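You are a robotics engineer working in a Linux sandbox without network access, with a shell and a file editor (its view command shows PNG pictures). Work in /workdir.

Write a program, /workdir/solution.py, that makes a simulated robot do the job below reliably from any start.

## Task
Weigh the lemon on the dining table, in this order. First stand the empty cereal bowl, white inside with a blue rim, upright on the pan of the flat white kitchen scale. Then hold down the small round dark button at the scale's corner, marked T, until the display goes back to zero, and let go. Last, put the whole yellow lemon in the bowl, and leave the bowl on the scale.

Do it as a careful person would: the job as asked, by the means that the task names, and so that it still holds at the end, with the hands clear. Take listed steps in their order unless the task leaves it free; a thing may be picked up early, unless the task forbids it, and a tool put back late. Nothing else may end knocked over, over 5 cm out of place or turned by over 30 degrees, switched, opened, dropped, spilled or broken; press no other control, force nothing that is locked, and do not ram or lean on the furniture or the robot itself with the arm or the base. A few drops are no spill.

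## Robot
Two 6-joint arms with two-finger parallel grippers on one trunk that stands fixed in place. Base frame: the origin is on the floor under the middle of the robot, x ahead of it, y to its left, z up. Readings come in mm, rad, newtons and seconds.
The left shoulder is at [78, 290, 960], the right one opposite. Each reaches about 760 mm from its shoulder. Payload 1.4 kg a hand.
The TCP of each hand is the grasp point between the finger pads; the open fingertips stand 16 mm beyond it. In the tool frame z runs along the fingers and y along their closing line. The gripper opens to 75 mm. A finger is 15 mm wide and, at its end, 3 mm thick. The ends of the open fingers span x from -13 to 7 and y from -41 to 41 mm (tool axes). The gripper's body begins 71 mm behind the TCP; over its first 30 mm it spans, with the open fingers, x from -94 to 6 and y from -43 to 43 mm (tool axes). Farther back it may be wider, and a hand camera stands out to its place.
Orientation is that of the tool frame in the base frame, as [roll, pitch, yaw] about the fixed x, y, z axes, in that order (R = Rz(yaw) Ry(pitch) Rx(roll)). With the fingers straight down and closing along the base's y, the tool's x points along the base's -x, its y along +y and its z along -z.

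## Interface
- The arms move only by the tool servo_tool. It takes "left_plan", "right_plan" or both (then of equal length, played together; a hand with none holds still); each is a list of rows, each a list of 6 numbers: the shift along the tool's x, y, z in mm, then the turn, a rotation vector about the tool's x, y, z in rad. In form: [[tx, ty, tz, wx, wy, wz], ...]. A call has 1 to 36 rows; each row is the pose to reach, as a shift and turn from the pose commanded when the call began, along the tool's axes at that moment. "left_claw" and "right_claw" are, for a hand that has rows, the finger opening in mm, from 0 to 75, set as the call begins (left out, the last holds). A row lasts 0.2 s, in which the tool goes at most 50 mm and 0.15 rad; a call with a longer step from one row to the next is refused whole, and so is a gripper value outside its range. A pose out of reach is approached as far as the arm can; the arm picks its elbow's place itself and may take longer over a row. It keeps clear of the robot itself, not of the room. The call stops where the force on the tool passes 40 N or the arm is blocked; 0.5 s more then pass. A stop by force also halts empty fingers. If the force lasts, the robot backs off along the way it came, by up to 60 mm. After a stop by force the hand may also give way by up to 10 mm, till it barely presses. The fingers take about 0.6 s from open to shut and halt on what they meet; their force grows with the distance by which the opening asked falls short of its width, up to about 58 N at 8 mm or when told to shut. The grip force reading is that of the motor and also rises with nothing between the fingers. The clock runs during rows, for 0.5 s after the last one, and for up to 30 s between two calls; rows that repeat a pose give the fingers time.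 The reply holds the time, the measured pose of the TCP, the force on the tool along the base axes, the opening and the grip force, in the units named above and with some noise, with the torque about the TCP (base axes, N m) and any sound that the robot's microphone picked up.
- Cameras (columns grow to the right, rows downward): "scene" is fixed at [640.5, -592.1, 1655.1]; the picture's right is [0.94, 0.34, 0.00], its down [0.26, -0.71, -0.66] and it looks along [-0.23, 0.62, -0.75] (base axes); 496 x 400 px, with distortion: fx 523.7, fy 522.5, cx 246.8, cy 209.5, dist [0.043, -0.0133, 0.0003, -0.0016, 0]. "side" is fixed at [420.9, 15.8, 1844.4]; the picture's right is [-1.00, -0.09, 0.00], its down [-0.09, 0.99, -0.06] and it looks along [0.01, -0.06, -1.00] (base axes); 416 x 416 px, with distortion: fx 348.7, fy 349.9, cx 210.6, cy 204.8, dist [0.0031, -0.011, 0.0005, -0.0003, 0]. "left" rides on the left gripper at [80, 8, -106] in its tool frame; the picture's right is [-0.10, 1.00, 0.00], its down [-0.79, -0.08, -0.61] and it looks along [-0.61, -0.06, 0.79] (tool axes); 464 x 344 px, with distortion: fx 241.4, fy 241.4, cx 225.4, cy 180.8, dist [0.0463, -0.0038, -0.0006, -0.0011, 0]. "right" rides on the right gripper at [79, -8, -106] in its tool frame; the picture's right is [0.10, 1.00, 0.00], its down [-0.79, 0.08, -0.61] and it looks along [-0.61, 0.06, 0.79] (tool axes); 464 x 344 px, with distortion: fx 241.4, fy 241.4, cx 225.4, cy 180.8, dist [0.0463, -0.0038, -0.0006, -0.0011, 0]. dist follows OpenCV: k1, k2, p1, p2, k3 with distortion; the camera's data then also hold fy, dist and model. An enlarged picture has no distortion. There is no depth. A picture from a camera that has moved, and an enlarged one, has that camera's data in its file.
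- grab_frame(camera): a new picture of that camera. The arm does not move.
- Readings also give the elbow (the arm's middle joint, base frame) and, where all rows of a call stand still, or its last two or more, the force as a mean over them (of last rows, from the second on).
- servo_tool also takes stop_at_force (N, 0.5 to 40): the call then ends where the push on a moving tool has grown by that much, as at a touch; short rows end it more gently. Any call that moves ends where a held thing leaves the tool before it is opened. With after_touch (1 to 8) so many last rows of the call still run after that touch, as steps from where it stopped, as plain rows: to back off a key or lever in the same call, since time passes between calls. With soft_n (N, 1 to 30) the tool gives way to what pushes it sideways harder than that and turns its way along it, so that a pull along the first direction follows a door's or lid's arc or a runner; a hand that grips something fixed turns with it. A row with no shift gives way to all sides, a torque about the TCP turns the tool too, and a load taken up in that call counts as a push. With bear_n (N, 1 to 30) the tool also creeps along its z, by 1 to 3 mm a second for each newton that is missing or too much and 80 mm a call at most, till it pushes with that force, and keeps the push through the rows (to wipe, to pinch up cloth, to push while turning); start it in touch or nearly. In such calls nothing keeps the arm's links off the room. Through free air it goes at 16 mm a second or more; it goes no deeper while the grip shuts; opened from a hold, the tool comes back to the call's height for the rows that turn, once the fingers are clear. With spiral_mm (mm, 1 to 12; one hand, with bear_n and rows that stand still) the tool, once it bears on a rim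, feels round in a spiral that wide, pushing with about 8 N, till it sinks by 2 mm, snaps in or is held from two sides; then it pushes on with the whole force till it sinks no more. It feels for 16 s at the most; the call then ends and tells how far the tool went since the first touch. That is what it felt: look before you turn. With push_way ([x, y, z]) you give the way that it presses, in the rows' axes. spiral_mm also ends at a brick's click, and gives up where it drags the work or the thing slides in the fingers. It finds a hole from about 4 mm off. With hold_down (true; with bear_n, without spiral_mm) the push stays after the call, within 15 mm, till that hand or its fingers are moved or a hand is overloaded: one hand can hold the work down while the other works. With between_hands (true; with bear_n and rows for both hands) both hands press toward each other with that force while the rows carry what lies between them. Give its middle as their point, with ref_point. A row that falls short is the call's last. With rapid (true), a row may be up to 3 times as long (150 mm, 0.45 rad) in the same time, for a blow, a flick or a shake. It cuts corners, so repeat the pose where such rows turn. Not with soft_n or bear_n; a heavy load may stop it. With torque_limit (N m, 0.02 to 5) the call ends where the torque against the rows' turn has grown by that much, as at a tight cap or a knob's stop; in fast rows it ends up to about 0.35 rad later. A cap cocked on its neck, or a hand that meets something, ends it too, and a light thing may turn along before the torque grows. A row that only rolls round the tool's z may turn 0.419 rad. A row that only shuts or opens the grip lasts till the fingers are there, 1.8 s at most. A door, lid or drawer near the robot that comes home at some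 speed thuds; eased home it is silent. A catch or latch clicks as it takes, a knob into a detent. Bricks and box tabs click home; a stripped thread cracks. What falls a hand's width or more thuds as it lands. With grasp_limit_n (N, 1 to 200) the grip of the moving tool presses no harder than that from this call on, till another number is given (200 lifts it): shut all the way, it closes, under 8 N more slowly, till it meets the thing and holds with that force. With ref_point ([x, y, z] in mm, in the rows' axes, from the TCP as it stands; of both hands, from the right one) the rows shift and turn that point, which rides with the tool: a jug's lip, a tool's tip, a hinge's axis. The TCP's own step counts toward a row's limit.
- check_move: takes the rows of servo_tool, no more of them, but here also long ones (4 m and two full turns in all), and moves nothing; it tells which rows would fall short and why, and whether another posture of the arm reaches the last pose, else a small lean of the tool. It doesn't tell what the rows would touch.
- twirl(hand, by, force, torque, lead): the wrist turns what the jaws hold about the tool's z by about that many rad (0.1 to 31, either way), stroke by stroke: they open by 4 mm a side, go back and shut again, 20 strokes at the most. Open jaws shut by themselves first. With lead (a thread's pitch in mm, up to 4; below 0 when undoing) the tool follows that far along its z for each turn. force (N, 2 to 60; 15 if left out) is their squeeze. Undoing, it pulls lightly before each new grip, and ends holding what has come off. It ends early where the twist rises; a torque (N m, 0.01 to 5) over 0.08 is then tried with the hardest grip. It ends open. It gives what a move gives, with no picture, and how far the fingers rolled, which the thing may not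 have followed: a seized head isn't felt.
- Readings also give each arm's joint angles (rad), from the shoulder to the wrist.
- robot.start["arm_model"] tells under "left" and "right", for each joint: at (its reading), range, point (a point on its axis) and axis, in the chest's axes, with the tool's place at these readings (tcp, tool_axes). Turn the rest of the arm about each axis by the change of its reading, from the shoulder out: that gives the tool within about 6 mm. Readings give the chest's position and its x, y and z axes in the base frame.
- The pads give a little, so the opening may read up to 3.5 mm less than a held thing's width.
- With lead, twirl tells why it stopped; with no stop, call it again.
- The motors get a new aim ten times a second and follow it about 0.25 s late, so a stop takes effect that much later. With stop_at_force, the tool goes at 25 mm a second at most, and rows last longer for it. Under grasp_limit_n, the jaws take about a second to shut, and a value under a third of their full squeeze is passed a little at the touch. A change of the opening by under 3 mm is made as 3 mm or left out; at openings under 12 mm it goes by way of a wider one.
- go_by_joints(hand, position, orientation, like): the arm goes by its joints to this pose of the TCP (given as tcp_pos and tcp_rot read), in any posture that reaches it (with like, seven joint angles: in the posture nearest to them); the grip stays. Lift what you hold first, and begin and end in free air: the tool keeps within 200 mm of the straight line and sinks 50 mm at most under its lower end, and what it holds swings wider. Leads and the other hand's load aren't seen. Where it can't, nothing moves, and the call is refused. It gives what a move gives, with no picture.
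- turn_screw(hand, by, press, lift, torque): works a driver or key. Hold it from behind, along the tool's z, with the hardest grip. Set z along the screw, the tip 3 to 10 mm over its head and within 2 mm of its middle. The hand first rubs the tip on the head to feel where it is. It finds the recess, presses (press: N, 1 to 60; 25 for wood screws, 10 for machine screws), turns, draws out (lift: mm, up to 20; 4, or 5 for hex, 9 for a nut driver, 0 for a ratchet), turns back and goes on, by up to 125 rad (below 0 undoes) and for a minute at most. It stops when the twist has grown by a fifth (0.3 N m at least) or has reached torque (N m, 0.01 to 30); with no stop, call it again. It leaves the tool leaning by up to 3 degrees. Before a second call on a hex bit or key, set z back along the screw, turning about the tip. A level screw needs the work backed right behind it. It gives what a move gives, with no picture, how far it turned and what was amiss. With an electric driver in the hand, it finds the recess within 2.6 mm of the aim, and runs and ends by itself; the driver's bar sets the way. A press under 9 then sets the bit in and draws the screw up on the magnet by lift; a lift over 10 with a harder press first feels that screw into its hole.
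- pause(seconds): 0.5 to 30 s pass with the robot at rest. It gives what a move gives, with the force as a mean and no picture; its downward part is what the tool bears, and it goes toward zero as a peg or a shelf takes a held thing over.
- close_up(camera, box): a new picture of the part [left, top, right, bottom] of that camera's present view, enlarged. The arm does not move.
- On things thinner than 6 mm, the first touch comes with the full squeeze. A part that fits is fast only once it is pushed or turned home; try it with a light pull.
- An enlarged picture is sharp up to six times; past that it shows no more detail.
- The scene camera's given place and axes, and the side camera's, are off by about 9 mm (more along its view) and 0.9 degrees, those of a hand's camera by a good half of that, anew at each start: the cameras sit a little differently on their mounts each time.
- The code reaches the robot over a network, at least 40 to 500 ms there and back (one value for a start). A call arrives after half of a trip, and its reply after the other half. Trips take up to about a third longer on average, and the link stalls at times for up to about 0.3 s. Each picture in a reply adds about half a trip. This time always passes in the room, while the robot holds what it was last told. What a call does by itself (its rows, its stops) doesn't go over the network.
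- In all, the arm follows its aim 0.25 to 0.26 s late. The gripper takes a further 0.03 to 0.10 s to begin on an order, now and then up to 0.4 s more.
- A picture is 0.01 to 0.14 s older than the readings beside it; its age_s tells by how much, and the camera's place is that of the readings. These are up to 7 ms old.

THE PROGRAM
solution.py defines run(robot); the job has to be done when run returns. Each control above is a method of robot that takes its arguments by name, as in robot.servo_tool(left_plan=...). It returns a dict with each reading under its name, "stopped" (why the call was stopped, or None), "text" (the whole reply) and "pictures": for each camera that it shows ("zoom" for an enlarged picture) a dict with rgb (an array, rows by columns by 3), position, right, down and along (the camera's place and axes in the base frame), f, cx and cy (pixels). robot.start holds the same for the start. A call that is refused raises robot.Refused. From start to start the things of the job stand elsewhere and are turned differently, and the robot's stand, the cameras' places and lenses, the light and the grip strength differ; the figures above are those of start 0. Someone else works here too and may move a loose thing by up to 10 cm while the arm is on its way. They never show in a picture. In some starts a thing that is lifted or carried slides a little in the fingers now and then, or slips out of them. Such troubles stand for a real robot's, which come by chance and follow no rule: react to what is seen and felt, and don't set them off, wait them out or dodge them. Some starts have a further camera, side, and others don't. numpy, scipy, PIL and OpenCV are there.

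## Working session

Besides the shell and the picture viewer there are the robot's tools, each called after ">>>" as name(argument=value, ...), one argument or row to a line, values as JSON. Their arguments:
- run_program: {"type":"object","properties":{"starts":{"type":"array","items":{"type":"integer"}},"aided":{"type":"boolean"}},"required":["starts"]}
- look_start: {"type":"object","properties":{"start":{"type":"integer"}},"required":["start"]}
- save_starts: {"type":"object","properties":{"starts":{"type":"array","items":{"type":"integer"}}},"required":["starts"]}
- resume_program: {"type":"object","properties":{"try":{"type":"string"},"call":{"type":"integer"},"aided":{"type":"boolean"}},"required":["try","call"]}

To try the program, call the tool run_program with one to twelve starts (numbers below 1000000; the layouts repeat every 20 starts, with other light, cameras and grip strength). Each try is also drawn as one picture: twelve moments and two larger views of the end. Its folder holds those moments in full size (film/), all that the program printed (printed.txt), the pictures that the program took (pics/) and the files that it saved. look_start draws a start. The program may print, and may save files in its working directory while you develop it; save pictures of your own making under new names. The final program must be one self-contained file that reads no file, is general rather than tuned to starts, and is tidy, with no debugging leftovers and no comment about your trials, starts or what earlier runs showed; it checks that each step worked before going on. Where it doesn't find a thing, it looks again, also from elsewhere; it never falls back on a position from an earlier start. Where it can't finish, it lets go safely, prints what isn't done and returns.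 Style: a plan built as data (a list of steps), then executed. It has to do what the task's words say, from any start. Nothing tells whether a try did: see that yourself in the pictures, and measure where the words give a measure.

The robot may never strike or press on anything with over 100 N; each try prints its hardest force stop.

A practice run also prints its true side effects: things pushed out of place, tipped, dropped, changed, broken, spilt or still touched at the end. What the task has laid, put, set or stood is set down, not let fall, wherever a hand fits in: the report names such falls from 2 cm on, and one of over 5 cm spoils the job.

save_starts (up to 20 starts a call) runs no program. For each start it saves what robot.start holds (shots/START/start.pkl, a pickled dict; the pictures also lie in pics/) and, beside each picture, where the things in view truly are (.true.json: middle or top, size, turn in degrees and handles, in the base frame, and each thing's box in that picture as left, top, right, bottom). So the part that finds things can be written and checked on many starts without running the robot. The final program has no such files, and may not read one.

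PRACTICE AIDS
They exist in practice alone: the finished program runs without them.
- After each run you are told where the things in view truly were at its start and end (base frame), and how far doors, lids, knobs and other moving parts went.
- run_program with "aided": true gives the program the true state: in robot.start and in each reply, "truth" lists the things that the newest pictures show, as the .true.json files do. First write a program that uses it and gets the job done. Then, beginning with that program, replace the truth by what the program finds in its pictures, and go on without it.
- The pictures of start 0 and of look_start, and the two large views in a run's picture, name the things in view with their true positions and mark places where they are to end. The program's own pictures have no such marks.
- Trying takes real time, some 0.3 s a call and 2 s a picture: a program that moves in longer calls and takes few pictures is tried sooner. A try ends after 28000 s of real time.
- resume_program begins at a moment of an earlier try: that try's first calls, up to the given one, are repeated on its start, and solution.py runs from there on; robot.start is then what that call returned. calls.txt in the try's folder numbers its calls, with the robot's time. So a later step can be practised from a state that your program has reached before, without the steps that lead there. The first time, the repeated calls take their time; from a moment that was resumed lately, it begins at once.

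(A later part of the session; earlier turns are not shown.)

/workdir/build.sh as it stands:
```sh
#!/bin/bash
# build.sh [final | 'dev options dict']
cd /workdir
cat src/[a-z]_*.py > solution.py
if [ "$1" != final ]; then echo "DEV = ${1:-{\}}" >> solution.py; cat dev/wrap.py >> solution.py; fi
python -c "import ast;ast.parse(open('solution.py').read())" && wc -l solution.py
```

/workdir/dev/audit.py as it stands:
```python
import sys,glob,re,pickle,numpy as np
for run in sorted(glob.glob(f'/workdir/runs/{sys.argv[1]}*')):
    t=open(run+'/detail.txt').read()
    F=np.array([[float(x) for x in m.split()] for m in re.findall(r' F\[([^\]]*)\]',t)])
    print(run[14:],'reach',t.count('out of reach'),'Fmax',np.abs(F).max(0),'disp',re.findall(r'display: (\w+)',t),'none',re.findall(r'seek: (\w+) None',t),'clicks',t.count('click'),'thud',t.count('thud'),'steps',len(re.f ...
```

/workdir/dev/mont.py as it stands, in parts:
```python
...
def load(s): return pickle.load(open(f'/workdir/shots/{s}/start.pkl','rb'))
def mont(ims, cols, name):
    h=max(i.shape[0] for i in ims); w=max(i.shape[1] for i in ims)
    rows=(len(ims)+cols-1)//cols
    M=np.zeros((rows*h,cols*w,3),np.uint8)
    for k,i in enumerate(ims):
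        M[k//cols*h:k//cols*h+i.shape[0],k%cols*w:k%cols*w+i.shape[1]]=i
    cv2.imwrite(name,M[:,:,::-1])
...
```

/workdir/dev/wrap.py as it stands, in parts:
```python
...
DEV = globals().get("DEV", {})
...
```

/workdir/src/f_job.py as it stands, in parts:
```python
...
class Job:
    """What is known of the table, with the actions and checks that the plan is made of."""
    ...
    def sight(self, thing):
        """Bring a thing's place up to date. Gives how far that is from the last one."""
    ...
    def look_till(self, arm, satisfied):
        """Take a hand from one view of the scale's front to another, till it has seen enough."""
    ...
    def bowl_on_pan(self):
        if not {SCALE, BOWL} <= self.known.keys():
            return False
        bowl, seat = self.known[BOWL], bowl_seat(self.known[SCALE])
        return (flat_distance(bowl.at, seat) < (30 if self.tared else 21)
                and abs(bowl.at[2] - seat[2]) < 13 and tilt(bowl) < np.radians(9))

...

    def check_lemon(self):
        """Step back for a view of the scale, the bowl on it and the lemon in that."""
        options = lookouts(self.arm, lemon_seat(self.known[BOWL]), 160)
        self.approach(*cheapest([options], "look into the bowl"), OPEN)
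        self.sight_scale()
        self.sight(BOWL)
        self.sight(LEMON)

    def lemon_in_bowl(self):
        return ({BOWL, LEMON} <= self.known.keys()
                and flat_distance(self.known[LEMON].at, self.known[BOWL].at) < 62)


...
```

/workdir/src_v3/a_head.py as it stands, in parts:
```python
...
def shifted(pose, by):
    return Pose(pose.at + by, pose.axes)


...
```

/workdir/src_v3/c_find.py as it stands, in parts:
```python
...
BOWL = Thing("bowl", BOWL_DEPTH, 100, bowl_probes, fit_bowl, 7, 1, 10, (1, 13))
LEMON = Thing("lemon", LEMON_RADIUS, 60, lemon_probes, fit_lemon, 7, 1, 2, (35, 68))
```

```bash
cd /workdir && python dev/audit.py 022; for r in runs/022_*; do echo $r; sed -n '/== lay_lemon/,/== clear_hands/p' $r/detail.txt | grep -v "grab_frame\|true_up\|==" | tail -6 | cut -c1-120; done; python - <<'E'
import glob,pickle,sys,cv2
sys.path.insert(0,'/workdir/dev')
from mont import mont
ims=[]
for run in sorted(glob.glob('/workdir/runs/022_*')):
    L=pickle.load(open(run+'/log.pkl','rb'))
    p=[r for n,k,r in L if n=='grab_frame'][-1]
    im=list(p['pictures'].values())[0]['rgb'].copy(); cv2.putText(im,run[-8:],(5,25),0,0.8,(255,0,0),2); ims.append(cv2.resize(im,None,fx=.75,fy=.75,interpolation=cv2.INTER_AREA))
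mont(ims,4,'/workdir/dev/show.png')
E
```

```text
022_start0 reach 1 Fmax [10.  10.3  9.7] disp ['weight', 'weight', 'zero'] none [] clicks 1 thud 0 steps 12 trueups 6 uncal 0
022_start11 reach 0 Fmax [14.3  8.4  9.1] disp ['weight', 'weight', 'zero'] none [] clicks 1 thud 0 steps 12 trueups 6 uncal 0
022_start119 reach 1 Fmax [12.1  6.8  8.1] disp ['weight', 'weight', 'zero'] none [] clicks 1 thud 0 steps 12 trueups 6 uncal 0
022_start12 reach 0 Fmax [13.8  6.5  7.5] disp ['zero', 'zero'] none [] clicks 2 thud 0 steps 12 trueups 6 uncal 0
022_start14 reach 0 Fmax [7.8 5.  8.3] disp ['weight', 'weight', 'zero'] none [] clicks 1 thud 0 steps 12 trueups 6 uncal 0
022_start15 reach 0 Fmax [9.3 8.2 9.4] disp ['weight', 'weight', 'zero'] none [] clicks 1 thud 0 steps 12 trueups 6 uncal 0
022_start19 reach 1 Fmax [10.6  7.   6.5] disp ['weight', 'weight', 'zero'] none [] clicks 1 thud 0 steps 12 trueups 6 uncal 0
022_start29 reach 0 Fmax [8.8 7.  8.3] disp ['weight', 'weight', 'zero'] none ['scale'] clicks 1 thud 0 steps 12 trueups 5 uncal 0
022_start39 reach 0 Fmax [6.8 5.5 9.8] disp ['weight', 'weight', 'zero'] none [] clicks 1 thud 0 steps 12 trueups 6 uncal 0
022_start6 reach 0 Fmax [9.5 5.9 8.2] disp ['weight', 'weight', 'zero'] none [] clicks 1 thud 0 steps 12 trueups 6 uncal 0
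022_start8 reach 0 Fmax [9.9 5.5 9.9] disp ['weight', 'weight', 'zero'] none [] clicks 1 thud 0 steps 12 trueups 6 uncal 0
022_start9 reach 0 Fmax [10.4  6.5  9.3] disp ['weight', 'weight', 'zero'] none [] clicks 1 thud 0 steps 12 trueups 6 uncal 0
runs/022_start0
   83 t138 l n8 d74 w0 -> [602.4  64.1 865.2] F[ 6.7 -3.6 -0.1] gap 67.2   
   84 t140 l n3 d29 w0 -> [586.2  71.2 888.1] F[ 6.6 -1.7 -0.3] gap 67.2   
   85 t141 l n3 d34 w4 -> [565.6  79.2 911.3] F[ 3.6 -1.4 -1.4] gap 74.9 {'left_claw': 75.0}  
 seek: scale [598.3  65.1 768.2] tilt 1.1 err [ 1.  -3.9  0.2]
 seek: bowl [618.2  70.8 829. ] tilt 1.4 err [-1.   1.8  2. ]
 seek: lemon [641.9  62.6 801.7] tilt 36.4 err [ 1.7  0.5 -0.3]
runs/022_start11
   83 t164 l n8 d74 w0 -> [592.3  66.6 863.6] F[ 7.5 -3.1 -0.4] gap 66.7   
   84 t166 l n3 d25 w0 -> [580.1  72.2 885.8] F[ 6.7 -2.4  0.5] gap 66.7   
   85 t168 l n3 d37 w5 -> [552.7  86.7 907.3] F[-3.9  1.  -3.2] gap 74.8 {'left_claw': 75.0}  
 seek: scale [598.6  57.6 768.8] tilt 0.5 err [ 1.8 -0.7  0.8]
 seek: bowl [610.4  59.9 829.1] tilt 1.6 err [-2.4  1.4  2.1]
 seek: lemon [622.4  56.2 801.1] tilt 41.1 err [ 2.6 -1.5 -0.9]
runs/022_start119
   88 t143 l n7 d72 w0 -> [504.5  60.5 862.5] F[ 2.2 -1.4 -1. ] gap 67.3   
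   89 t144 l n3 d23 w0 -> [500.3  62.6 885.8] F[ 2.  -0.3 -0.5] gap 67.3   
   90 t145 l n2 d25 w1 -> [498.6  63.8 911.3] F[-4.8  3.4 -2.7] gap 75.0 {'left_claw': 75.0}  
 seek: scale [487.   50.3 771.3] tilt 0.8 err [ 4.3 -0.4  3.3]
 seek: bowl [501.6  53.7 830. ] tilt 1.1 err [-1.2  0.8  3. ]
 seek: lemon [513.   44.3 804.1] tilt 16.1 err [0.2 0.3 2.1]
runs/022_start12
   86 t150 l n8 d74 w0 -> [603.6  73.2 855.9] F[ 4.9 -2.1 -0.4] gap 67.2   
   87 t152 l n3 d25 w0 -> [590.6  78.7 878.1] F[13.2 -4.7  0.4] gap 67.2   
   88 t154 l n3 d52 w1 -> [545.5  99.9 897.1] F[-1.1  0.5 -2.2] gap 75.0 {'left_claw': 75.0}  
 seek: scale [602.1  71.8 767.6] tilt 1.3 err [ 2.   5.6 -0.4]
 seek: bowl [617.2  66.1 828.8] tilt 1.2 err [-1.9  1.   1.8]
 seek: lemon [629.6  69.  795.2] tilt 25.5 err [16.5 -8.1 -6.8]
runs/022_start14
   88 t124 l n8 d75 w0 -> [605.8  22.9 853.3] F[ 6.1 -4.2 -0.3] gap 67.1   
   89 t125 l n3 d35 w0 -> [585.6  32.7 882.5] F[ 5.8 -3.   1.1] gap 67.1   
   90 t126 l n3 d53 w5 -> [547.   59.6 906.3] F[ 4.6 -3.3  0.1] gap 75.0 {'left_claw': 75.0}  
 seek: scale [624.8   7.1 767.3] tilt 0.1 err [ 1.4  3.2 -0.7]
 seek: bowl [642.8   6.7 828.4] tilt 1.4 err [-1.6  1.2  1.4]
 seek: lemon [659.2  -9.1 799.2] tilt 41.5 err [ 5.2 -2.3 -2.8]
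runs/022_start15
   82 t124 l n8 d73 w0 -> [550.9  58.9 850.8] F[-2.3  0.5 -3.2] gap 67.2   
   83 t125 l n3 d39 w0 -> [541.5  64.4 893.8] F[ 3.2 -2.3 -0.2] gap 67.2   
   84 t126 l n3 d30 w10 -> [516.   70.2 911.3] F[ 7.1 -2.8  1.4] gap 75.0 {'left_claw': 75.0}  
 seek: scale [537.1  45.5 771. ] tilt 0.1 err [1.9 0.9 3. ]
 seek: bowl [548.1  44.6 829.6] tilt 1.8 err [-2.1  1.9  2.6]
 seek: lemon [563.6  27.3 805.1] tilt 26.4 err [-1.8  1.4  3.1]
runs/022_start19
   84 t143 l n7 d72 w0 -> [506.3  62.2 858.8] F[-0.2 -0.4 -2.3] gap 67.5   
   85 t144 l n3 d28 w0 -> [500.8  64.9 886.7] F[-0.3 -0.2 -2.3] gap 67.5   
   86 t146 l n3 d30 w10 -> [485.2  70.9 916.6] F[ 9.  -5.1  1.5] gap 74.9 {'left_claw': 75.0}  
 seek: scale [514.   57.6 770.3] tilt 0.4 err [2.9 1.1 2.3]
 seek: bowl [530.7  61.3 829.4] tilt 1.5 err [-0.4  2.   2.4]
 seek: lemon [532.4  53.  803.6] tilt 15.7 err [-0.6  0.7  1.6]
runs/022_start29
   85 t126 l n7 d0 w0 -> [516.9 104.  806.4] F[-6.   1.6  0.9] gap 66.8 {'grasp_limit_n': 200, 'left_claw': 67.0}  
   86 t128 l n7 d71 w0 -> [512.5 106.4 864.4] F[-0.3 -0.8 -2.5] gap 66.8   
   87 t131 l n16 d51 w81 -> [494.8 122.5 912.4] F[ 6.2 -2.7  1.5] gap 74.9 {'left_claw': 75.0}  
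 seek: scale None 
 seek: bowl [517.2 112.2 831.7] tilt 1.1 err [0.2 0.9 4.7]
 seek: lemon [515.1 103.  803.8] tilt 7.2 err [ 1.  -0.2  1.8]
runs/022_start39
   84 t126 l n7 d0 w0 -> [520.8  50.4 811.2] F[-1.9  0.8 -0.7] gap 67.2 {'grasp_limit_n': 200, 'left_claw': 67.0}  
   85 t128 l n7 d71 w0 -> [516.7  52.6 871.3] F[-1.8  1.1 -2.3] gap 67.2   
   86 t132 l n19 d48 w100 -> [498.2  73.8 910.3] F[ 4.8 -2.4  0.6] gap 75.0 {'left_claw': 75.0}  
 seek: scale [502.6  68.1 773.3] tilt 1.2 err [ 3.1 -1.5  5.3]
 seek: bowl [519.3  73.9 828.4] tilt 1.5 err [-0.2  2.3  1.4]
 seek: lemon [519.5  73.4 803.9] tilt 5.2 err [-1.   1.8  1.9]
runs/022_start6
   88 t154 l n7 d0 w0 -> [614.7   6.  811. ] F[ 5.5 -3.  -0.1] gap 66.8 {'grasp_limit_n': 200, 'left_claw': 67.0}  
   89 t156 l n8 d75 w0 -> [598.1  15.5 881.4] F[ 5.4 -3.7 -0.6] gap 66.8   
   90 t158 l n4 d67 w6 -> [545.   42.7 916. ] F[ 5.3 -2.5  0.1] gap 74.6 {'left_claw': 75.0}  
 seek: scale [592.9  14.4 772.8] tilt 1.5 err [5.  7.  4.8]
 seek: bowl [601.2  11.  829.2] tilt 1.5 err [-1.7  0.7  2.2]
 seek: lemon [616.4   6.2 808.3] tilt 40.5 err [-7.5  5.   6.3]
runs/022_start8
   93 t146 l n7 d0 w0 -> [606.6  50.2 816.5] F[ 2.1 -1.9 -1. ] gap 67.5 {'grasp_limit_n': 200, 'left_claw': 67.0}  
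   94 t148 l n8 d74 w0 -> [586.9  60.2 881.2] F[ 3.5 -2.  -0.5] gap 67.5   
   95 t149 l n3 d55 w4 -> [550.   76.1 921. ] F[ 5.3 -3.  -0.2] gap 75.0 {'left_claw': 75.0}  
 seek: scale [588.8  55.3 773.5] tilt 0.4 err [1.7 1.1 5.5]
 seek: bowl [597.   56.  829.5] tilt 1.7 err [-2.1  1.7  2.5]
 seek: lemon [607.7  55.1 801.1] tilt 36.1 err [ 2.5 -1.3 -0.9]
runs/022_start9
   83 t151 l n7 d0 w0 -> [513.9  96.1 806.6] F[-1.   1.1  1.6] gap 66.8 {'grasp_limit_n': 200, 'left_claw': 67.0}  
   84 t153 l n7 d71 w0 -> [512.3  97.8 864.7] F[ 3.5 -1.2 -2.2] gap 66.8   
   85 t158 l n19 d51 w100 -> [492.6 113.6 910.7] F[ 0.6  0.2 -3. ] gap 74.8 {'left_claw': 75.0}  
 seek: scale [527.6 104.3 768.1] tilt 0.4 err [ 0.3 -0.9  0.1]
 seek: bowl [541.7 105.7 829.8] tilt 1.6 err [-0.5  2.5  2.8]
 seek: lemon [542.   95.6 803. ] tilt 0.2 err [-0.2  0.4  1. ]
```

View /workdir/dev/show.png

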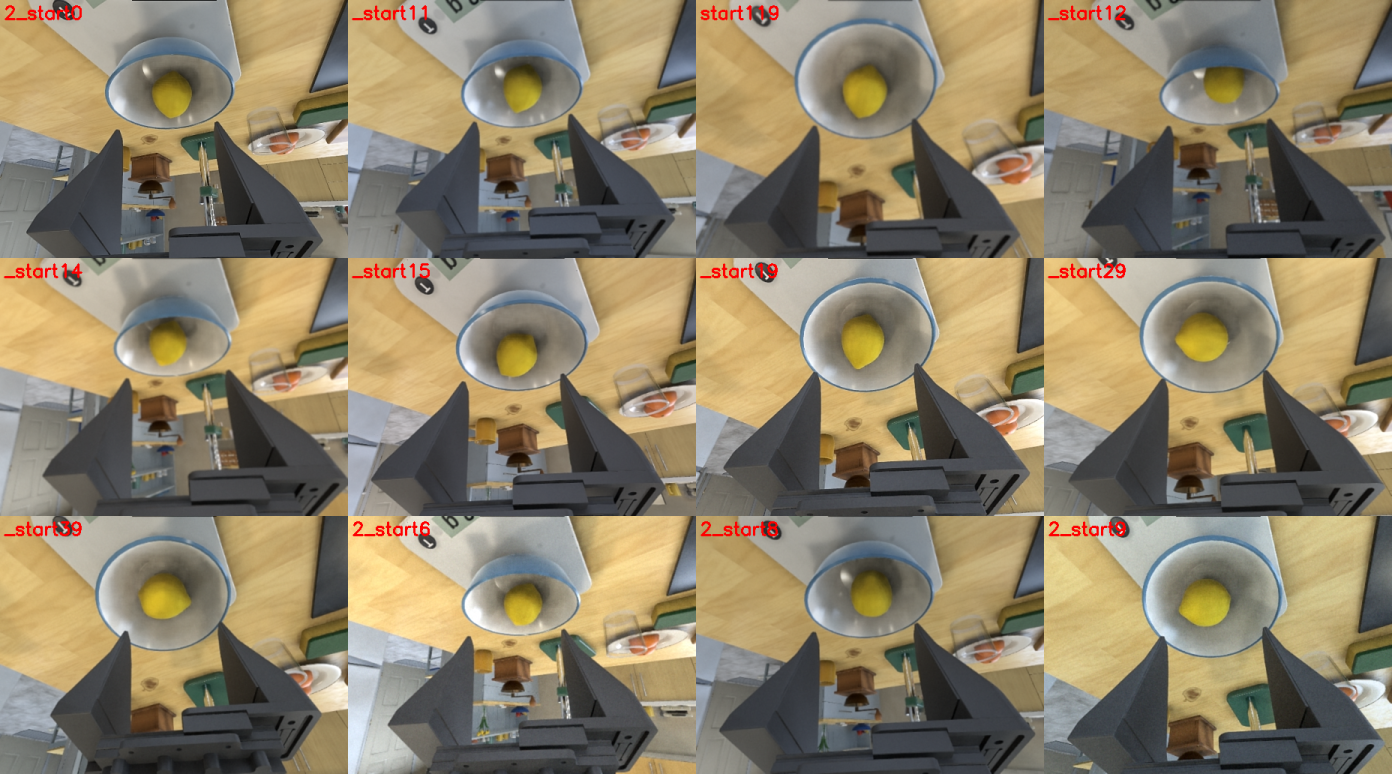

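```bash
cd /workdir && python - <<'E'
p='src/f_job.py'; s=open(p).read()
old=s[s.index('    def check_lemon(self):'):s.index('    def lemon_in_bowl(self):')]
new='''    def check_lemon(self):
        """See where bowl and lemon are; if the bowl seems off the pan, also from elsewhere."""
        expected = self.known[BOWL]
        self.sight(BOWL)
        if not self.bowl_on_pan():
            self.known[BOWL] = expected
            self.look_till(self.arm, self.sight_scale)
            self.sight(BOWL)
        self.sight(LEMON)

'''
open(p,'w').write(s.replace(old,new))
open('dev/wrap.py','a').write('''
if DEV.get("misread"):
    _sight = Job.sight
    def _sight2(job, thing):
        r = _sight(job, thing)
        if thing is BOWL and job.tared and DEV["misread"]:
            DEV["misread"] = 0; job.known[BOWL] = shifted(job.known[BOWL], np.array([36, 0, 43]))
        return r
    Job.sight = _sight2
''')
E
./build.sh "{'misread':1}"
```

```text
1577 solution.py
```

>>> run_program(
  starts=[12,119,14,15],
  aided=true,
)

```text
start 12: the program ran to its end; ended at 175 s after 98 calls; force stops 0; side effects: none; picture: runs/023_start12/film.png
truly, at the start (base frame, mm): cereal bowl middle [549.0, -162.0, 781.0], turned 115.0 degrees; kitchen scale pan top [618.0, 60.0, 768.0], turned -90.0 degrees; kitchen scale tare button middle [514.0, 5.0, 769.0], slid to -0.0 (shut 0.0, open 2.0); lemon middle [518.0, 249.0, 777.0]; kitchen scale middle [600.0, 60.0, 759.0], turned -90.0 degrees
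truly, at the end (base frame, mm): cereal bowl middle [618.0, 61.0, 799.0], turned 124.0 degrees; kitchen scale pan top [618.0, 60.0, 768.0], turned -90.0 degrees; kitchen scale tare button middle [514.0, 5.0, 769.0], slid to -0.0 (shut 0.0, open 2.0); lemon middle [616.0, 66.0, 802.0]
truly, parts that move: kitchen scale tare button slides from 0 (shut) to 2 (open) mm: -0 at the start, -0 to 2 on the way, -0 at the end
Done: the lemon is being weighed.
cpu 8.0 calls 99

start 119: the program ran to its end; ended at 140 s after 86 calls; force stops 0; side effects: none; picture: runs/023_start119/film.png
truly, at the start (base frame, mm): cereal bowl middle [593.0, -250.0, 781.0], turned 115.0 degrees; kitchen scale pan top [518.0, 60.0, 768.0], turned -90.0 degrees; kitchen scale tare button middle [414.0, 5.0, 769.0], slid to -0.0 (shut 0.0, open 2.0); lemon middle [388.0, 193.0, 777.0]; kitchen scale middle [500.0, 60.0, 759.0], turned -90.0 degrees
truly, at the end (base frame, mm): cereal bowl middle [521.0, 61.0, 799.0], turned 139.0 degrees; kitchen scale pan top [518.0, 60.0, 768.0], turned -90.0 degrees; kitchen scale tare button middle [414.0, 5.0, 769.0], slid to -0.0 (shut 0.0, open 2.0); lemon middle [526.0, 57.0, 802.0]; slate mat middle [607.0, 426.0, 753.0], turned 178.0 degrees; kitchen scale middle [500.0, 60.0, 759.0], turned -90.0 degrees
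truly, parts that move: kitchen scale tare button slides from 0 (shut) to 2 (open) mm: -0 at the start, -0 to 2 on the way, -0 at the end
Done: the lemon is being weighed.
cpu 6.0 calls 87

start 14: the program ran to its end; ended at 131 s after 96 calls; force stops 0; side effects: none; picture: runs/023_start14/film.png
truly, at the start (base frame, mm): cereal bowl middle [528.0, -212.0, 781.0], turned -106.0 degrees; kitchen scale pan top [618.0, 10.0, 768.0], turned -90.0 degrees; kitchen scale tare button middle [514.0, -45.0, 769.0], slid to -0.0 (shut 0.0, open 2.0); lemon middle [505.0, 223.0, 777.0]; kitchen scale middle [600.0, 10.0, 759.0], turned -90.0 degrees
truly, at the end (base frame, mm): cereal bowl middle [618.0, 10.0, 799.0], turned -87.0 degrees; kitchen scale pan top [618.0, 10.0, 768.0], turned -90.0 degrees; kitchen scale tare button middle [514.0, -45.0, 769.0], slid to -0.0 (shut 0.0, open 2.0); lemon middle [628.0, -1.0, 802.0]
truly, parts that move: kitchen scale tare button slides from 0 (shut) to 2 (open) mm: -0 at the start, -0 to 2 on the way, -0 at the end
Done: the lemon is being weighed.
cpu 7.3 calls 97

start 15: the program ran to its end; ended at 138 s after 95 calls; force stops 0; side effects: none; picture: runs/023_start15/film.png
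truly, at the start (base frame, mm): cereal bowl middle [472.0, -274.0, 781.0], turned 0.0 degrees; kitchen scale pan top [568.0, 60.0, 768.0], turned -90.0 degrees; kitchen scale tare button middle [464.0, 5.0, 769.0], slid to -0.0 (shut 0.0, open 2.0); lemon middle [461.0, 316.0, 777.0]; kitchen scale middle [550.0, 60.0, 759.0], turned -90.0 degrees
truly, at the end (base frame, mm): cereal bowl middle [565.0, 61.0, 799.0], turned 36.0 degrees; kitchen scale pan top [568.0, 60.0, 768.0], turned -90.0 degrees; kitchen scale tare button middle [464.0, 5.0, 769.0], slid to -0.0 (shut 0.0, open 2.0); lemon middle [575.0, 53.0, 802.0]; slate mat middle [657.0, 426.0, 753.0], turned 178.0 degrees; kitchen scale middle [550.0, 60.0, 759.0], turned -90.0 degrees
truly, parts that move: kitchen scale tare button slides from 0 (shut) to 2 (open) mm: -0 at the start, -0 to 2 on the way, -0 at the end
Done: the lemon is being weighed.
cpu 8.0 calls 96
```

```bash
cd /workdir && python dev/audit.py 023; for r in runs/023_*; do echo $r; sed -n '/== check_lemon/,/== clear_hands/p' $r/detail.txt | grep -v "grab_frame\|true_up\|==" | cut -c1-120; done; ./build.sh final; awk 'length>100' solution.py | wc -l; python -m pyflakes solution.py 2>&1 | head; grep -n "open(\|pickle\|truth\|DEV\|print(" solution.py; cp solution.py /workdir/dev/final_v1.py
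```

```text
023_start119 reach 0 Fmax [7.3 4.6 8.5] disp ['weight', 'weight', 'zero'] none [] clicks 1 thud 0 steps 12 trueups 6 uncal 0
023_start12 reach 0 Fmax [12.1  6.2  8.7] disp ['weight', 'weight', 'zero'] none [] clicks 1 thud 0 steps 12 trueups 6 uncal 0
023_start14 reach 0 Fmax [11.5  6.3  9.3] disp ['weight', 'weight', 'zero'] none [] clicks 1 thud 0 steps 12 trueups 6 uncal 0
023_start15 reach 0 Fmax [7.5 6.  9.2] disp ['zero', 'zero'] none [] clicks 2 thud 0 steps 12 trueups 6 uncal 0
runs/023_start119
 seek: bowl [505.1  54.3 833.4] tilt 2.0 err [1.4 2.4 6.4]
   81 t134 l n3 d21 w0 -> [500.4  63.9 886.6] F[ 1.4 -0.9 -2.3] gap 66.7   
   82 t135 l n3 d55 w10 -> [450.3  60.8 903.6] F[ 7.  -4.2  0.8] gap 74.7 {'left_claw': 75.0}  
 seek: scale [484.7  49.9 770.3] tilt 0.4 err [ 1.9 -0.8  2.3]
 seek: bowl [501.7  53.1 829.4] tilt 1.1 err [-2.   1.2  2.4]
 seek: lemon [509.3  47.9 803.1] tilt 15.7 err [ 0.5 -0.1  1.1]
runs/023_start12
 seek: bowl [619.5  66.9 824.8] tilt 1.4 err [ 1.4 -0.3 -2.2]
   93 t167 l n3 d38 w0 -> [579.9  83.5 881.6] F[ 5.1 -2.4 -0.7] gap 67.3   
   94 t169 l n4 d80 w16 -> [504.2 103.9 893.2] F[ 5.  -2.9 -0.7] gap 75.0 {'left_claw': 75.0}  
 seek: scale [598.8  66.  767.8] tilt 0.4 err [-1.2 -0.2 -0.2]
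 seek: bowl [618.4  66.7 826.9] tilt 1.8 err [ 0.3 -0.4 -0.1]
 seek: lemon [640.5  62.  789.9] tilt 30.2 err [ 24.5 -10.  -12.1]
runs/023_start14
 seek: bowl [642.1   6.2 828.1] tilt 1.7 err [0.7 2.7 1.1]
   91 t125 l n3 d34 w0 -> [588.3  29.2 884. ] F[ 6.9 -2.3  0.7] gap 67.1   
   92 t127 l n5 d91 w16 -> [501.9  60.8 894.1] F[ 5.8 -3.2  0.9] gap 75.0 {'left_claw': 75.0}  
 seek: scale [621.8   3.5 769.2] tilt 0.1 err [-1.6 -0.4  1.2]
 seek: bowl [641.5   3.3 826.9] tilt 1.6 err [ 0.2 -0.2 -0.1]
 seek: lemon [659.1 -11.6 798.2] tilt 41.5 err [ 8.1 -3.7 -3.8]
runs/023_start15
 seek: bowl [547.8  45.  832.1] tilt 1.9 err [-2.2 -0.7  5.1]
   90 t133 l n3 d38 w0 -> [541.7  66.4 894.5] F[ 7.1 -3.   1. ] gap 67.2   
   91 t134 l n4 d67 w11 -> [476.8  74.1 902.4] F[ 5.7 -2.9 -0.3] gap 75.0 {'left_claw': 75.0}  
 seek: scale [534.5  42.5 769.3] tilt 0.2 err [-0.7 -2.   1.3]
 seek: bowl [547.9  46.6 829.7] tilt 1.5 err [-2.1  0.9  2.7]
 seek: lemon [558.   38.1 805.4] tilt 26.9 err [-2.2  0.3  3.4]
1452 solution.py
0
python3.13: No module named pyflakes
1434:        print(f"Setback in '{goal}': {trouble}")
1449:            print(f"Setback in '{step.goal}': the result is not as it should be")
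1452:    print("Not done: " + "; ".join(undone) if undone else "Done: the lemon is being weighed.")
```

>>> run_program(
  starts=[200,201,202,203,204,205,206,207,208,209,210,211],
  aided=false,
)

```text
start 200: the program ran to its end; ended at 183 s after 99 calls; force stops 0; side effects: none; picture: runs/024_start200/film.png
truly, at the start (base frame, mm): cereal bowl middle [533.0, -182.0, 781.0], turned 87.0 degrees; kitchen scale pan top [618.0, 60.0, 768.0], turned -90.0 degrees; kitchen scale tare button middle [514.0, 5.0, 769.0], slid to -0.0 (shut 0.0, open 2.0); lemon middle [515.0, 315.0, 777.0]; kitchen scale middle [600.0, 60.0, 759.0], turned -90.0 degrees
truly, at the end (base frame, mm): cereal bowl middle [606.0, 54.0, 799.0], turned 130.0 degrees; kitchen scale pan top [618.0, 60.0, 768.0], turned -90.0 degrees; kitchen scale tare button middle [514.0, 5.0, 769.0], slid to -0.0 (shut 0.0, open 2.0); lemon middle [626.0, 43.0, 802.0]
truly, parts that move: kitchen scale tare button slides from 0 (shut) to 2 (open) mm: -0 at the start, -0 to 2 on the way, -0 at the end
Done: the lemon is being weighed.

start 201: the program ran to its end; ended at 125 s after 87 calls; force stops 0; side effects: none; picture: runs/024_start201/film.png
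truly, at the start (base frame, mm): cereal bowl middle [462.0, -287.0, 781.0], turned 173.0 degrees; kitchen scale pan top [568.0, 10.0, 768.0], turned -90.0 degrees; kitchen scale tare button middle [464.0, -45.0, 769.0], slid to -0.0 (shut 0.0, open 2.0); lemon middle [440.0, 130.0, 777.0]; kitchen scale middle [550.0, 10.0, 759.0], turned -90.0 degrees
truly, at the end (base frame, mm): cereal bowl middle [566.0, 6.0, 799.0], turned -163.0 degrees; kitchen scale pan top [568.0, 10.0, 768.0], turned -90.0 degrees; kitchen scale tare button middle [464.0, -45.0, 769.0], slid to -0.0 (shut 0.0, open 2.0); lemon middle [573.0, 10.0, 802.0]; slate mat middle [657.0, 376.0, 753.0], turned 178.0 degrees
truly, parts that move: kitchen scale tare button slides from 0 (shut) to 2 (open) mm: -0 at the start, -0 to 2 on the way, -0 at the end
Done: the lemon is being weighed.

start 202: the program ran to its end; ended at 135 s after 97 calls; force stops 0; side effects: none; picture: runs/024_start202/film.png
truly, at the start (base frame, mm): cereal bowl middle [614.0, -172.0, 781.0], turned 74.0 degrees; kitchen scale pan top [568.0, 60.0, 768.0], turned -90.0 degrees; kitchen scale tare button middle [464.0, 5.0, 769.0], slid to -0.0 (shut 0.0, open 2.0); lemon middle [435.0, 233.0, 777.0]; kitchen scale middle [550.0, 60.0, 759.0], turned -90.0 degrees
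truly, at the end (base frame, mm): cereal bowl middle [569.0, 61.0, 799.0], turned 95.0 degrees; kitchen scale pan top [568.0, 60.0, 768.0], turned -90.0 degrees; kitchen scale tare button middle [464.0, 5.0, 769.0], slid to -0.0 (shut 0.0, open 2.0); lemon middle [586.0, 52.0, 802.0]; slate mat middle [657.0, 426.0, 753.0], turned 178.0 degrees; kitchen scale middle [550.0, 60.0, 759.0], turned -90.0 degrees
truly, parts that move: kitchen scale tare button slides from 0 (shut) to 2 (open) mm: -0 at the start, -0 to 2 on the way, -0 at the end
Done: the lemon is being weighed.

start 203: the program ran to its end; ended at 182 s after 119 calls; force stops 0; side effects: none; picture: runs/024_start203/film.png
truly, at the start (base frame, mm): cereal bowl middle [536.0, -165.0, 781.0], turned -43.0 degrees; kitchen scale pan top [618.0, 110.0, 768.0], turned -90.0 degrees; kitchen scale tare button middle [514.0, 55.0, 769.0], slid to -0.0 (shut 0.0, open 2.0); lemon middle [547.0, 274.0, 777.0]; kitchen scale middle [600.0, 110.0, 759.0], turned -90.0 degrees
truly, at the end (base frame, mm): cereal bowl middle [622.0, 109.0, 799.0], turned -34.0 degrees; kitchen scale pan top [618.0, 110.0, 768.0], turned -90.0 degrees; kitchen scale tare button middle [514.0, 55.0, 769.0], slid to -0.0 (shut 0.0, open 2.0); lemon middle [632.0, 111.0, 802.0]; kitchen scale middle [600.0, 110.0, 759.0], turned -90.0 degrees
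truly, parts that move: kitchen scale tare button slides from 0 (shut) to 2 (open) mm: -0 at the start, -0 to 2 on the way, -0 at the end; nut cracker lever turns from -65 (shut) to 6 (open) degrees: -65 at the start, -65 to -65 on the way, -65 at the end
Setback in 'stand the bowl on the scale': the result is not as it should be
Done: the lemon is being weighed.

start 204: the program ran to its end; ended at 167 s after 93 calls; force stops 0; side effects: none; picture: runs/024_start204/film.png
truly, at the start (base frame, mm): cereal bowl middle [558.0, -227.0, 781.0], turned -93.0 degrees; kitchen scale pan top [568.0, 10.0, 768.0], turned -90.0 degrees; kitchen scale tare button middle [464.0, -45.0, 769.0], slid to -0.0 (shut 0.0, open 2.0); lemon middle [540.0, 152.0, 777.0]; kitchen scale middle [550.0, 10.0, 759.0], turned -90.0 degrees
truly, at the end (base frame, mm): cereal bowl middle [572.0, 13.0, 799.0], turned -77.0 degrees; kitchen scale pan top [568.0, 10.0, 768.0], turned -90.0 degrees; kitchen scale tare button middle [464.0, -45.0, 769.0], slid to -0.0 (shut 0.0, open 2.0); lemon middle [572.0, 15.0, 802.0]; slate mat middle [657.0, 376.0, 753.0], turned 178.0 degrees
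truly, parts that move: kitchen scale tare button slides from 0 (shut) to 2 (open) mm: -0 at the start, -0 to 2 on the way, -0 at the end
Done: the lemon is being weighed.

start 205: the program ran to its end; ended at 132 s after 85 calls; force stops 0; side effects: none; picture: runs/024_start205/film.png
truly, at the start (base frame, mm): cereal bowl middle [591.0, -145.0, 781.0], turned -64.0 degrees; kitchen scale pan top [618.0, 110.0, 768.0], turned -90.0 degrees; kitchen scale tare button middle [514.0, 55.0, 769.0], slid to -0.0 (shut 0.0, open 2.0); lemon middle [484.0, 315.0, 777.0]; kitchen scale middle [600.0, 110.0, 759.0], turned -90.0 degrees
truly, at the end (base frame, mm): cereal bowl middle [620.0, 111.0, 799.0], turned -66.0 degrees; kitchen scale pan top [618.0, 110.0, 768.0], turned -90.0 degrees; kitchen scale tare button middle [514.0, 55.0, 769.0], slid to -0.0 (shut 0.0, open 2.0); lemon middle [642.0, 105.0, 802.0]; kitchen scale middle [600.0, 110.0, 759.0], turned -90.0 degrees
truly, parts that move: kitchen scale tare button slides from 0 (shut) to 2 (open) mm: -0 at the start, -0 to 2 on the way, -0 at the end
Done: the lemon is being weighed.

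start 206: the program ran to its end; ended at 134 s after 91 calls; force stops 0; side effects: none; picture: runs/024_start206/film.png
truly, at the start (base frame, mm): cereal bowl middle [559.0, -202.0, 781.0], turned 115.0 degrees; kitchen scale pan top [618.0, 10.0, 768.0], turned -90.0 degrees; kitchen scale tare button middle [514.0, -45.0, 769.0], slid to -0.0 (shut 0.0, open 2.0); lemon middle [489.0, 138.0, 777.0]; kitchen scale middle [600.0, 10.0, 759.0], turned -90.0 degrees
truly, at the end (base frame, mm): cereal bowl middle [615.0, 9.0, 799.0], turned 146.0 degrees; kitchen scale pan top [618.0, 10.0, 768.0], turned -90.0 degrees; kitchen scale tare button middle [514.0, -45.0, 769.0], slid to -0.0 (shut 0.0, open 2.0); lemon middle [634.0, 1.0, 802.0]
truly, parts that move: kitchen scale tare button slides from 0 (shut) to 2 (open) mm: -0 at the start, -0 to 2 on the way, -0 at the end
Done: the lemon is being weighed.

start 207: the program ran to its end; ended at 172 s after 100 calls; force stops 0; side effects: none; picture: runs/024_start207/film.png
truly, at the start (base frame, mm): cereal bowl middle [580.0, -311.0, 781.0], turned -79.0 degrees; kitchen scale pan top [518.0, 10.0, 768.0], turned -90.0 degrees; kitchen scale tare button middle [414.0, -45.0, 769.0], slid to -0.0 (shut 0.0, open 2.0); lemon middle [382.0, 177.0, 777.0]; kitchen scale middle [500.0, 10.0, 759.0], turned -90.0 degrees
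truly, at the end (base frame, mm): cereal bowl middle [519.0, 13.0, 799.0], turned -50.0 degrees; kitchen scale pan top [518.0, 10.0, 768.0], turned -90.0 degrees; kitchen scale tare button middle [414.0, -45.0, 769.0], slid to -0.0 (shut 0.0, open 2.0); lemon middle [531.0, 2.0, 802.0]; slate mat middle [607.0, 376.0, 753.0], turned 178.0 degrees
truly, parts that move: kitchen scale tare button slides from 0 (shut) to 2 (open) mm: -0 at the start, -0 to 2 on the way, -0 at the end
Done: the lemon is being weighed.

start 208: the program ran to its end; ended at 134 s after 93 calls; force stops 0; side effects: none; picture: runs/024_start208/film.png
truly, at the start (base frame, mm): cereal bowl middle [670.0, -156.0, 781.0], turned 160.0 degrees; kitchen scale pan top [618.0, 60.0, 768.0], turned -90.0 degrees; kitchen scale tare button middle [514.0, 5.0, 769.0], slid to -0.0 (shut 0.0, open 2.0); lemon middle [514.0, 337.0, 777.0]; kitchen scale middle [600.0, 60.0, 759.0], turned -90.0 degrees
truly, at the end (base frame, mm): cereal bowl middle [612.0, 58.0, 799.0], turned 167.0 degrees; kitchen scale pan top [618.0, 60.0, 768.0], turned -90.0 degrees; kitchen scale tare button middle [514.0, 5.0, 769.0], slid to -0.0 (shut 0.0, open 2.0); lemon middle [616.0, 62.0, 802.0]
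truly, parts that move: kitchen scale tare button slides from 0 (shut) to 2 (open) mm: -0 at the start, -0 to 2 on the way, -0 at the end
Done: the lemon is being weighed.

start 209: the program ran to its end; ended at 126 s after 83 calls; force stops 0; side effects: none; picture: runs/024_start209/film.png
truly, at the start (base frame, mm): cereal bowl middle [524.0, -225.0, 781.0], turned 83.0 degrees; kitchen scale pan top [518.0, 110.0, 768.0], turned -90.0 degrees; kitchen scale tare button middle [414.0, 55.0, 769.0], slid to -0.0 (shut 0.0, open 2.0); lemon middle [535.0, 264.0, 777.0]; kitchen scale middle [500.0, 110.0, 759.0], turned -90.0 degrees
truly, at the end (base frame, mm): cereal bowl middle [518.0, 113.0, 799.0], turned 108.0 degrees; kitchen scale pan top [518.0, 110.0, 768.0], turned -90.0 degrees; kitchen scale tare button middle [414.0, 55.0, 769.0], slid to -0.0 (shut 0.0, open 2.0); lemon middle [517.0, 108.0, 802.0]; kitchen scale middle [500.0, 110.0, 759.0], turned -90.0 degrees; slate mat middle [607.0, 476.0, 753.0], turned 178.0 degrees
truly, parts that move: kitchen scale tare button slides from 0 (shut) to 2 (open) mm: -0 at the start, -0 to 2 on the way, -0 at the end; nut cracker lever turns from -65 (shut) to 6 (open) degrees: -65 at the start, -65 to -65 on the way, -65 at the end
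Done: the lemon is being weighed.

start 210: the program ran to its end; ended at 158 s after 92 calls; force stops 0; side effects: none; picture: runs/024_start210/film.png
truly, at the start (base frame, mm): cereal bowl middle [602.0, -147.0, 781.0], turned -10.0 degrees; kitchen scale pan top [568.0, 110.0, 768.0], turned -90.0 degrees; kitchen scale tare button middle [464.0, 55.0, 769.0], slid to -0.0 (shut 0.0, open 2.0); lemon middle [462.0, 277.0, 777.0]; kitchen scale middle [550.0, 110.0, 759.0], turned -90.0 degrees
truly, at the end (base frame, mm): cereal bowl middle [569.0, 114.0, 799.0], turned 27.0 degrees; kitchen scale pan top [568.0, 110.0, 768.0], turned -90.0 degrees; kitchen scale tare button middle [464.0, 55.0, 769.0], slid to -0.0 (shut 0.0, open 2.0); lemon middle [574.0, 112.0, 802.0]; kitchen scale middle [550.0, 110.0, 759.0], turned -90.0 degrees; slate mat middle [657.0, 476.0, 753.0], turned 178.0 degrees
truly, parts that move: kitchen scale tare button slides from 0 (shut) to 2 (open) mm: -0 at the start, -0 to 2 on the way, -0 at the end
Done: the lemon is being weighed.

start 211: the program ran to its end; ended at 142 s after 92 calls; force stops 0; side effects: none; picture: runs/024_start211/film.png
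truly, at the start (base frame, mm): cereal bowl middle [647.0, -144.0, 781.0], turned -153.0 degrees; kitchen scale pan top [618.0, 60.0, 768.0], turned -90.0 degrees; kitchen scale tare button middle [514.0, 5.0, 769.0], slid to -0.0 (shut 0.0, open 2.0); lemon middle [622.0, 189.0, 777.0]; kitchen scale middle [600.0, 60.0, 759.0], turned -90.0 degrees
truly, at the end (base frame, mm): cereal bowl middle [619.0, 62.0, 799.0], turned -123.0 degrees; kitchen scale pan top [618.0, 60.0, 768.0], turned -90.0 degrees; kitchen scale tare button middle [514.0, 5.0, 769.0], slid to -0.0 (shut 0.0, open 2.0); lemon middle [631.0, 54.0, 802.0]
truly, parts that move: kitchen scale tare button slides from 0 (shut) to 2 (open) mm: -0 at the start, -0 to 2 on the way, -0 at the end; nut cracker lever turns from -65 (shut) to 6 (open) degrees: -65 at the start, -65 to -65 on the way, -65 at the end
Done: the lemon is being weighed.
```

```bash
cd /workdir && cat > dev/ends.py <<'E'
import glob,sys,cv2,numpy as np,os
rows=[]
for run in sorted(glob.glob(f'/workdir/runs/{sys.argv[1]}*')):
    pics=sorted(glob.glob(run+'/pics/*.png'))
    z=[p for p in pics if 'zoom' in p][-1]; last=pics[-1]
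    a=cv2.resize(cv2.imread(z),(180,180),interpolation=cv2.INTER_AREA); b=cv2.resize(cv2.imread(last),(243,180),interpolation=cv2.INTER_AREA)
    im=np.hstack([a,b]); cv2.putText(im,run.split('start')[-1],(3,18),0,0.6,(0,0,255),2); rows.append(im)
while len(rows)%3: rows.append(0*rows[0])
cv2.imwrite('/workdir/dev/show.png',np.vstack([np.hstack(rows[i:i+3]) for i in range(0,len(rows),3)]))
E
ls runs/024_start203/pics | grep png | tr '\n' ' '; python dev/ends.py 024
```

```text
000_left.png 000_right.png 000_scene.png 000_side.png 003_scene.png 004_zoom.png 005_side.png 006_zoom.png 007_scene.png 008_zoom.png 009_scene.png 010_zoom.png 012_left.png 015_left.png 019_right.png 022_right.png 025_right.png 035_right.png 038_right.png 039_right.png 051_right.png 055_left.png 057_left.png 067_left.png 070_left.png 071_left.png 081_left.png 086_right.png 089_right.png 100_right.png 101_zoom.png 104_right.png 105_zoom.png 110_right.png 111_zoom.png 117_left.png 119_left.png 125_left.png 129_left.png 130_left.png 139_left.png 140_left.png 
```

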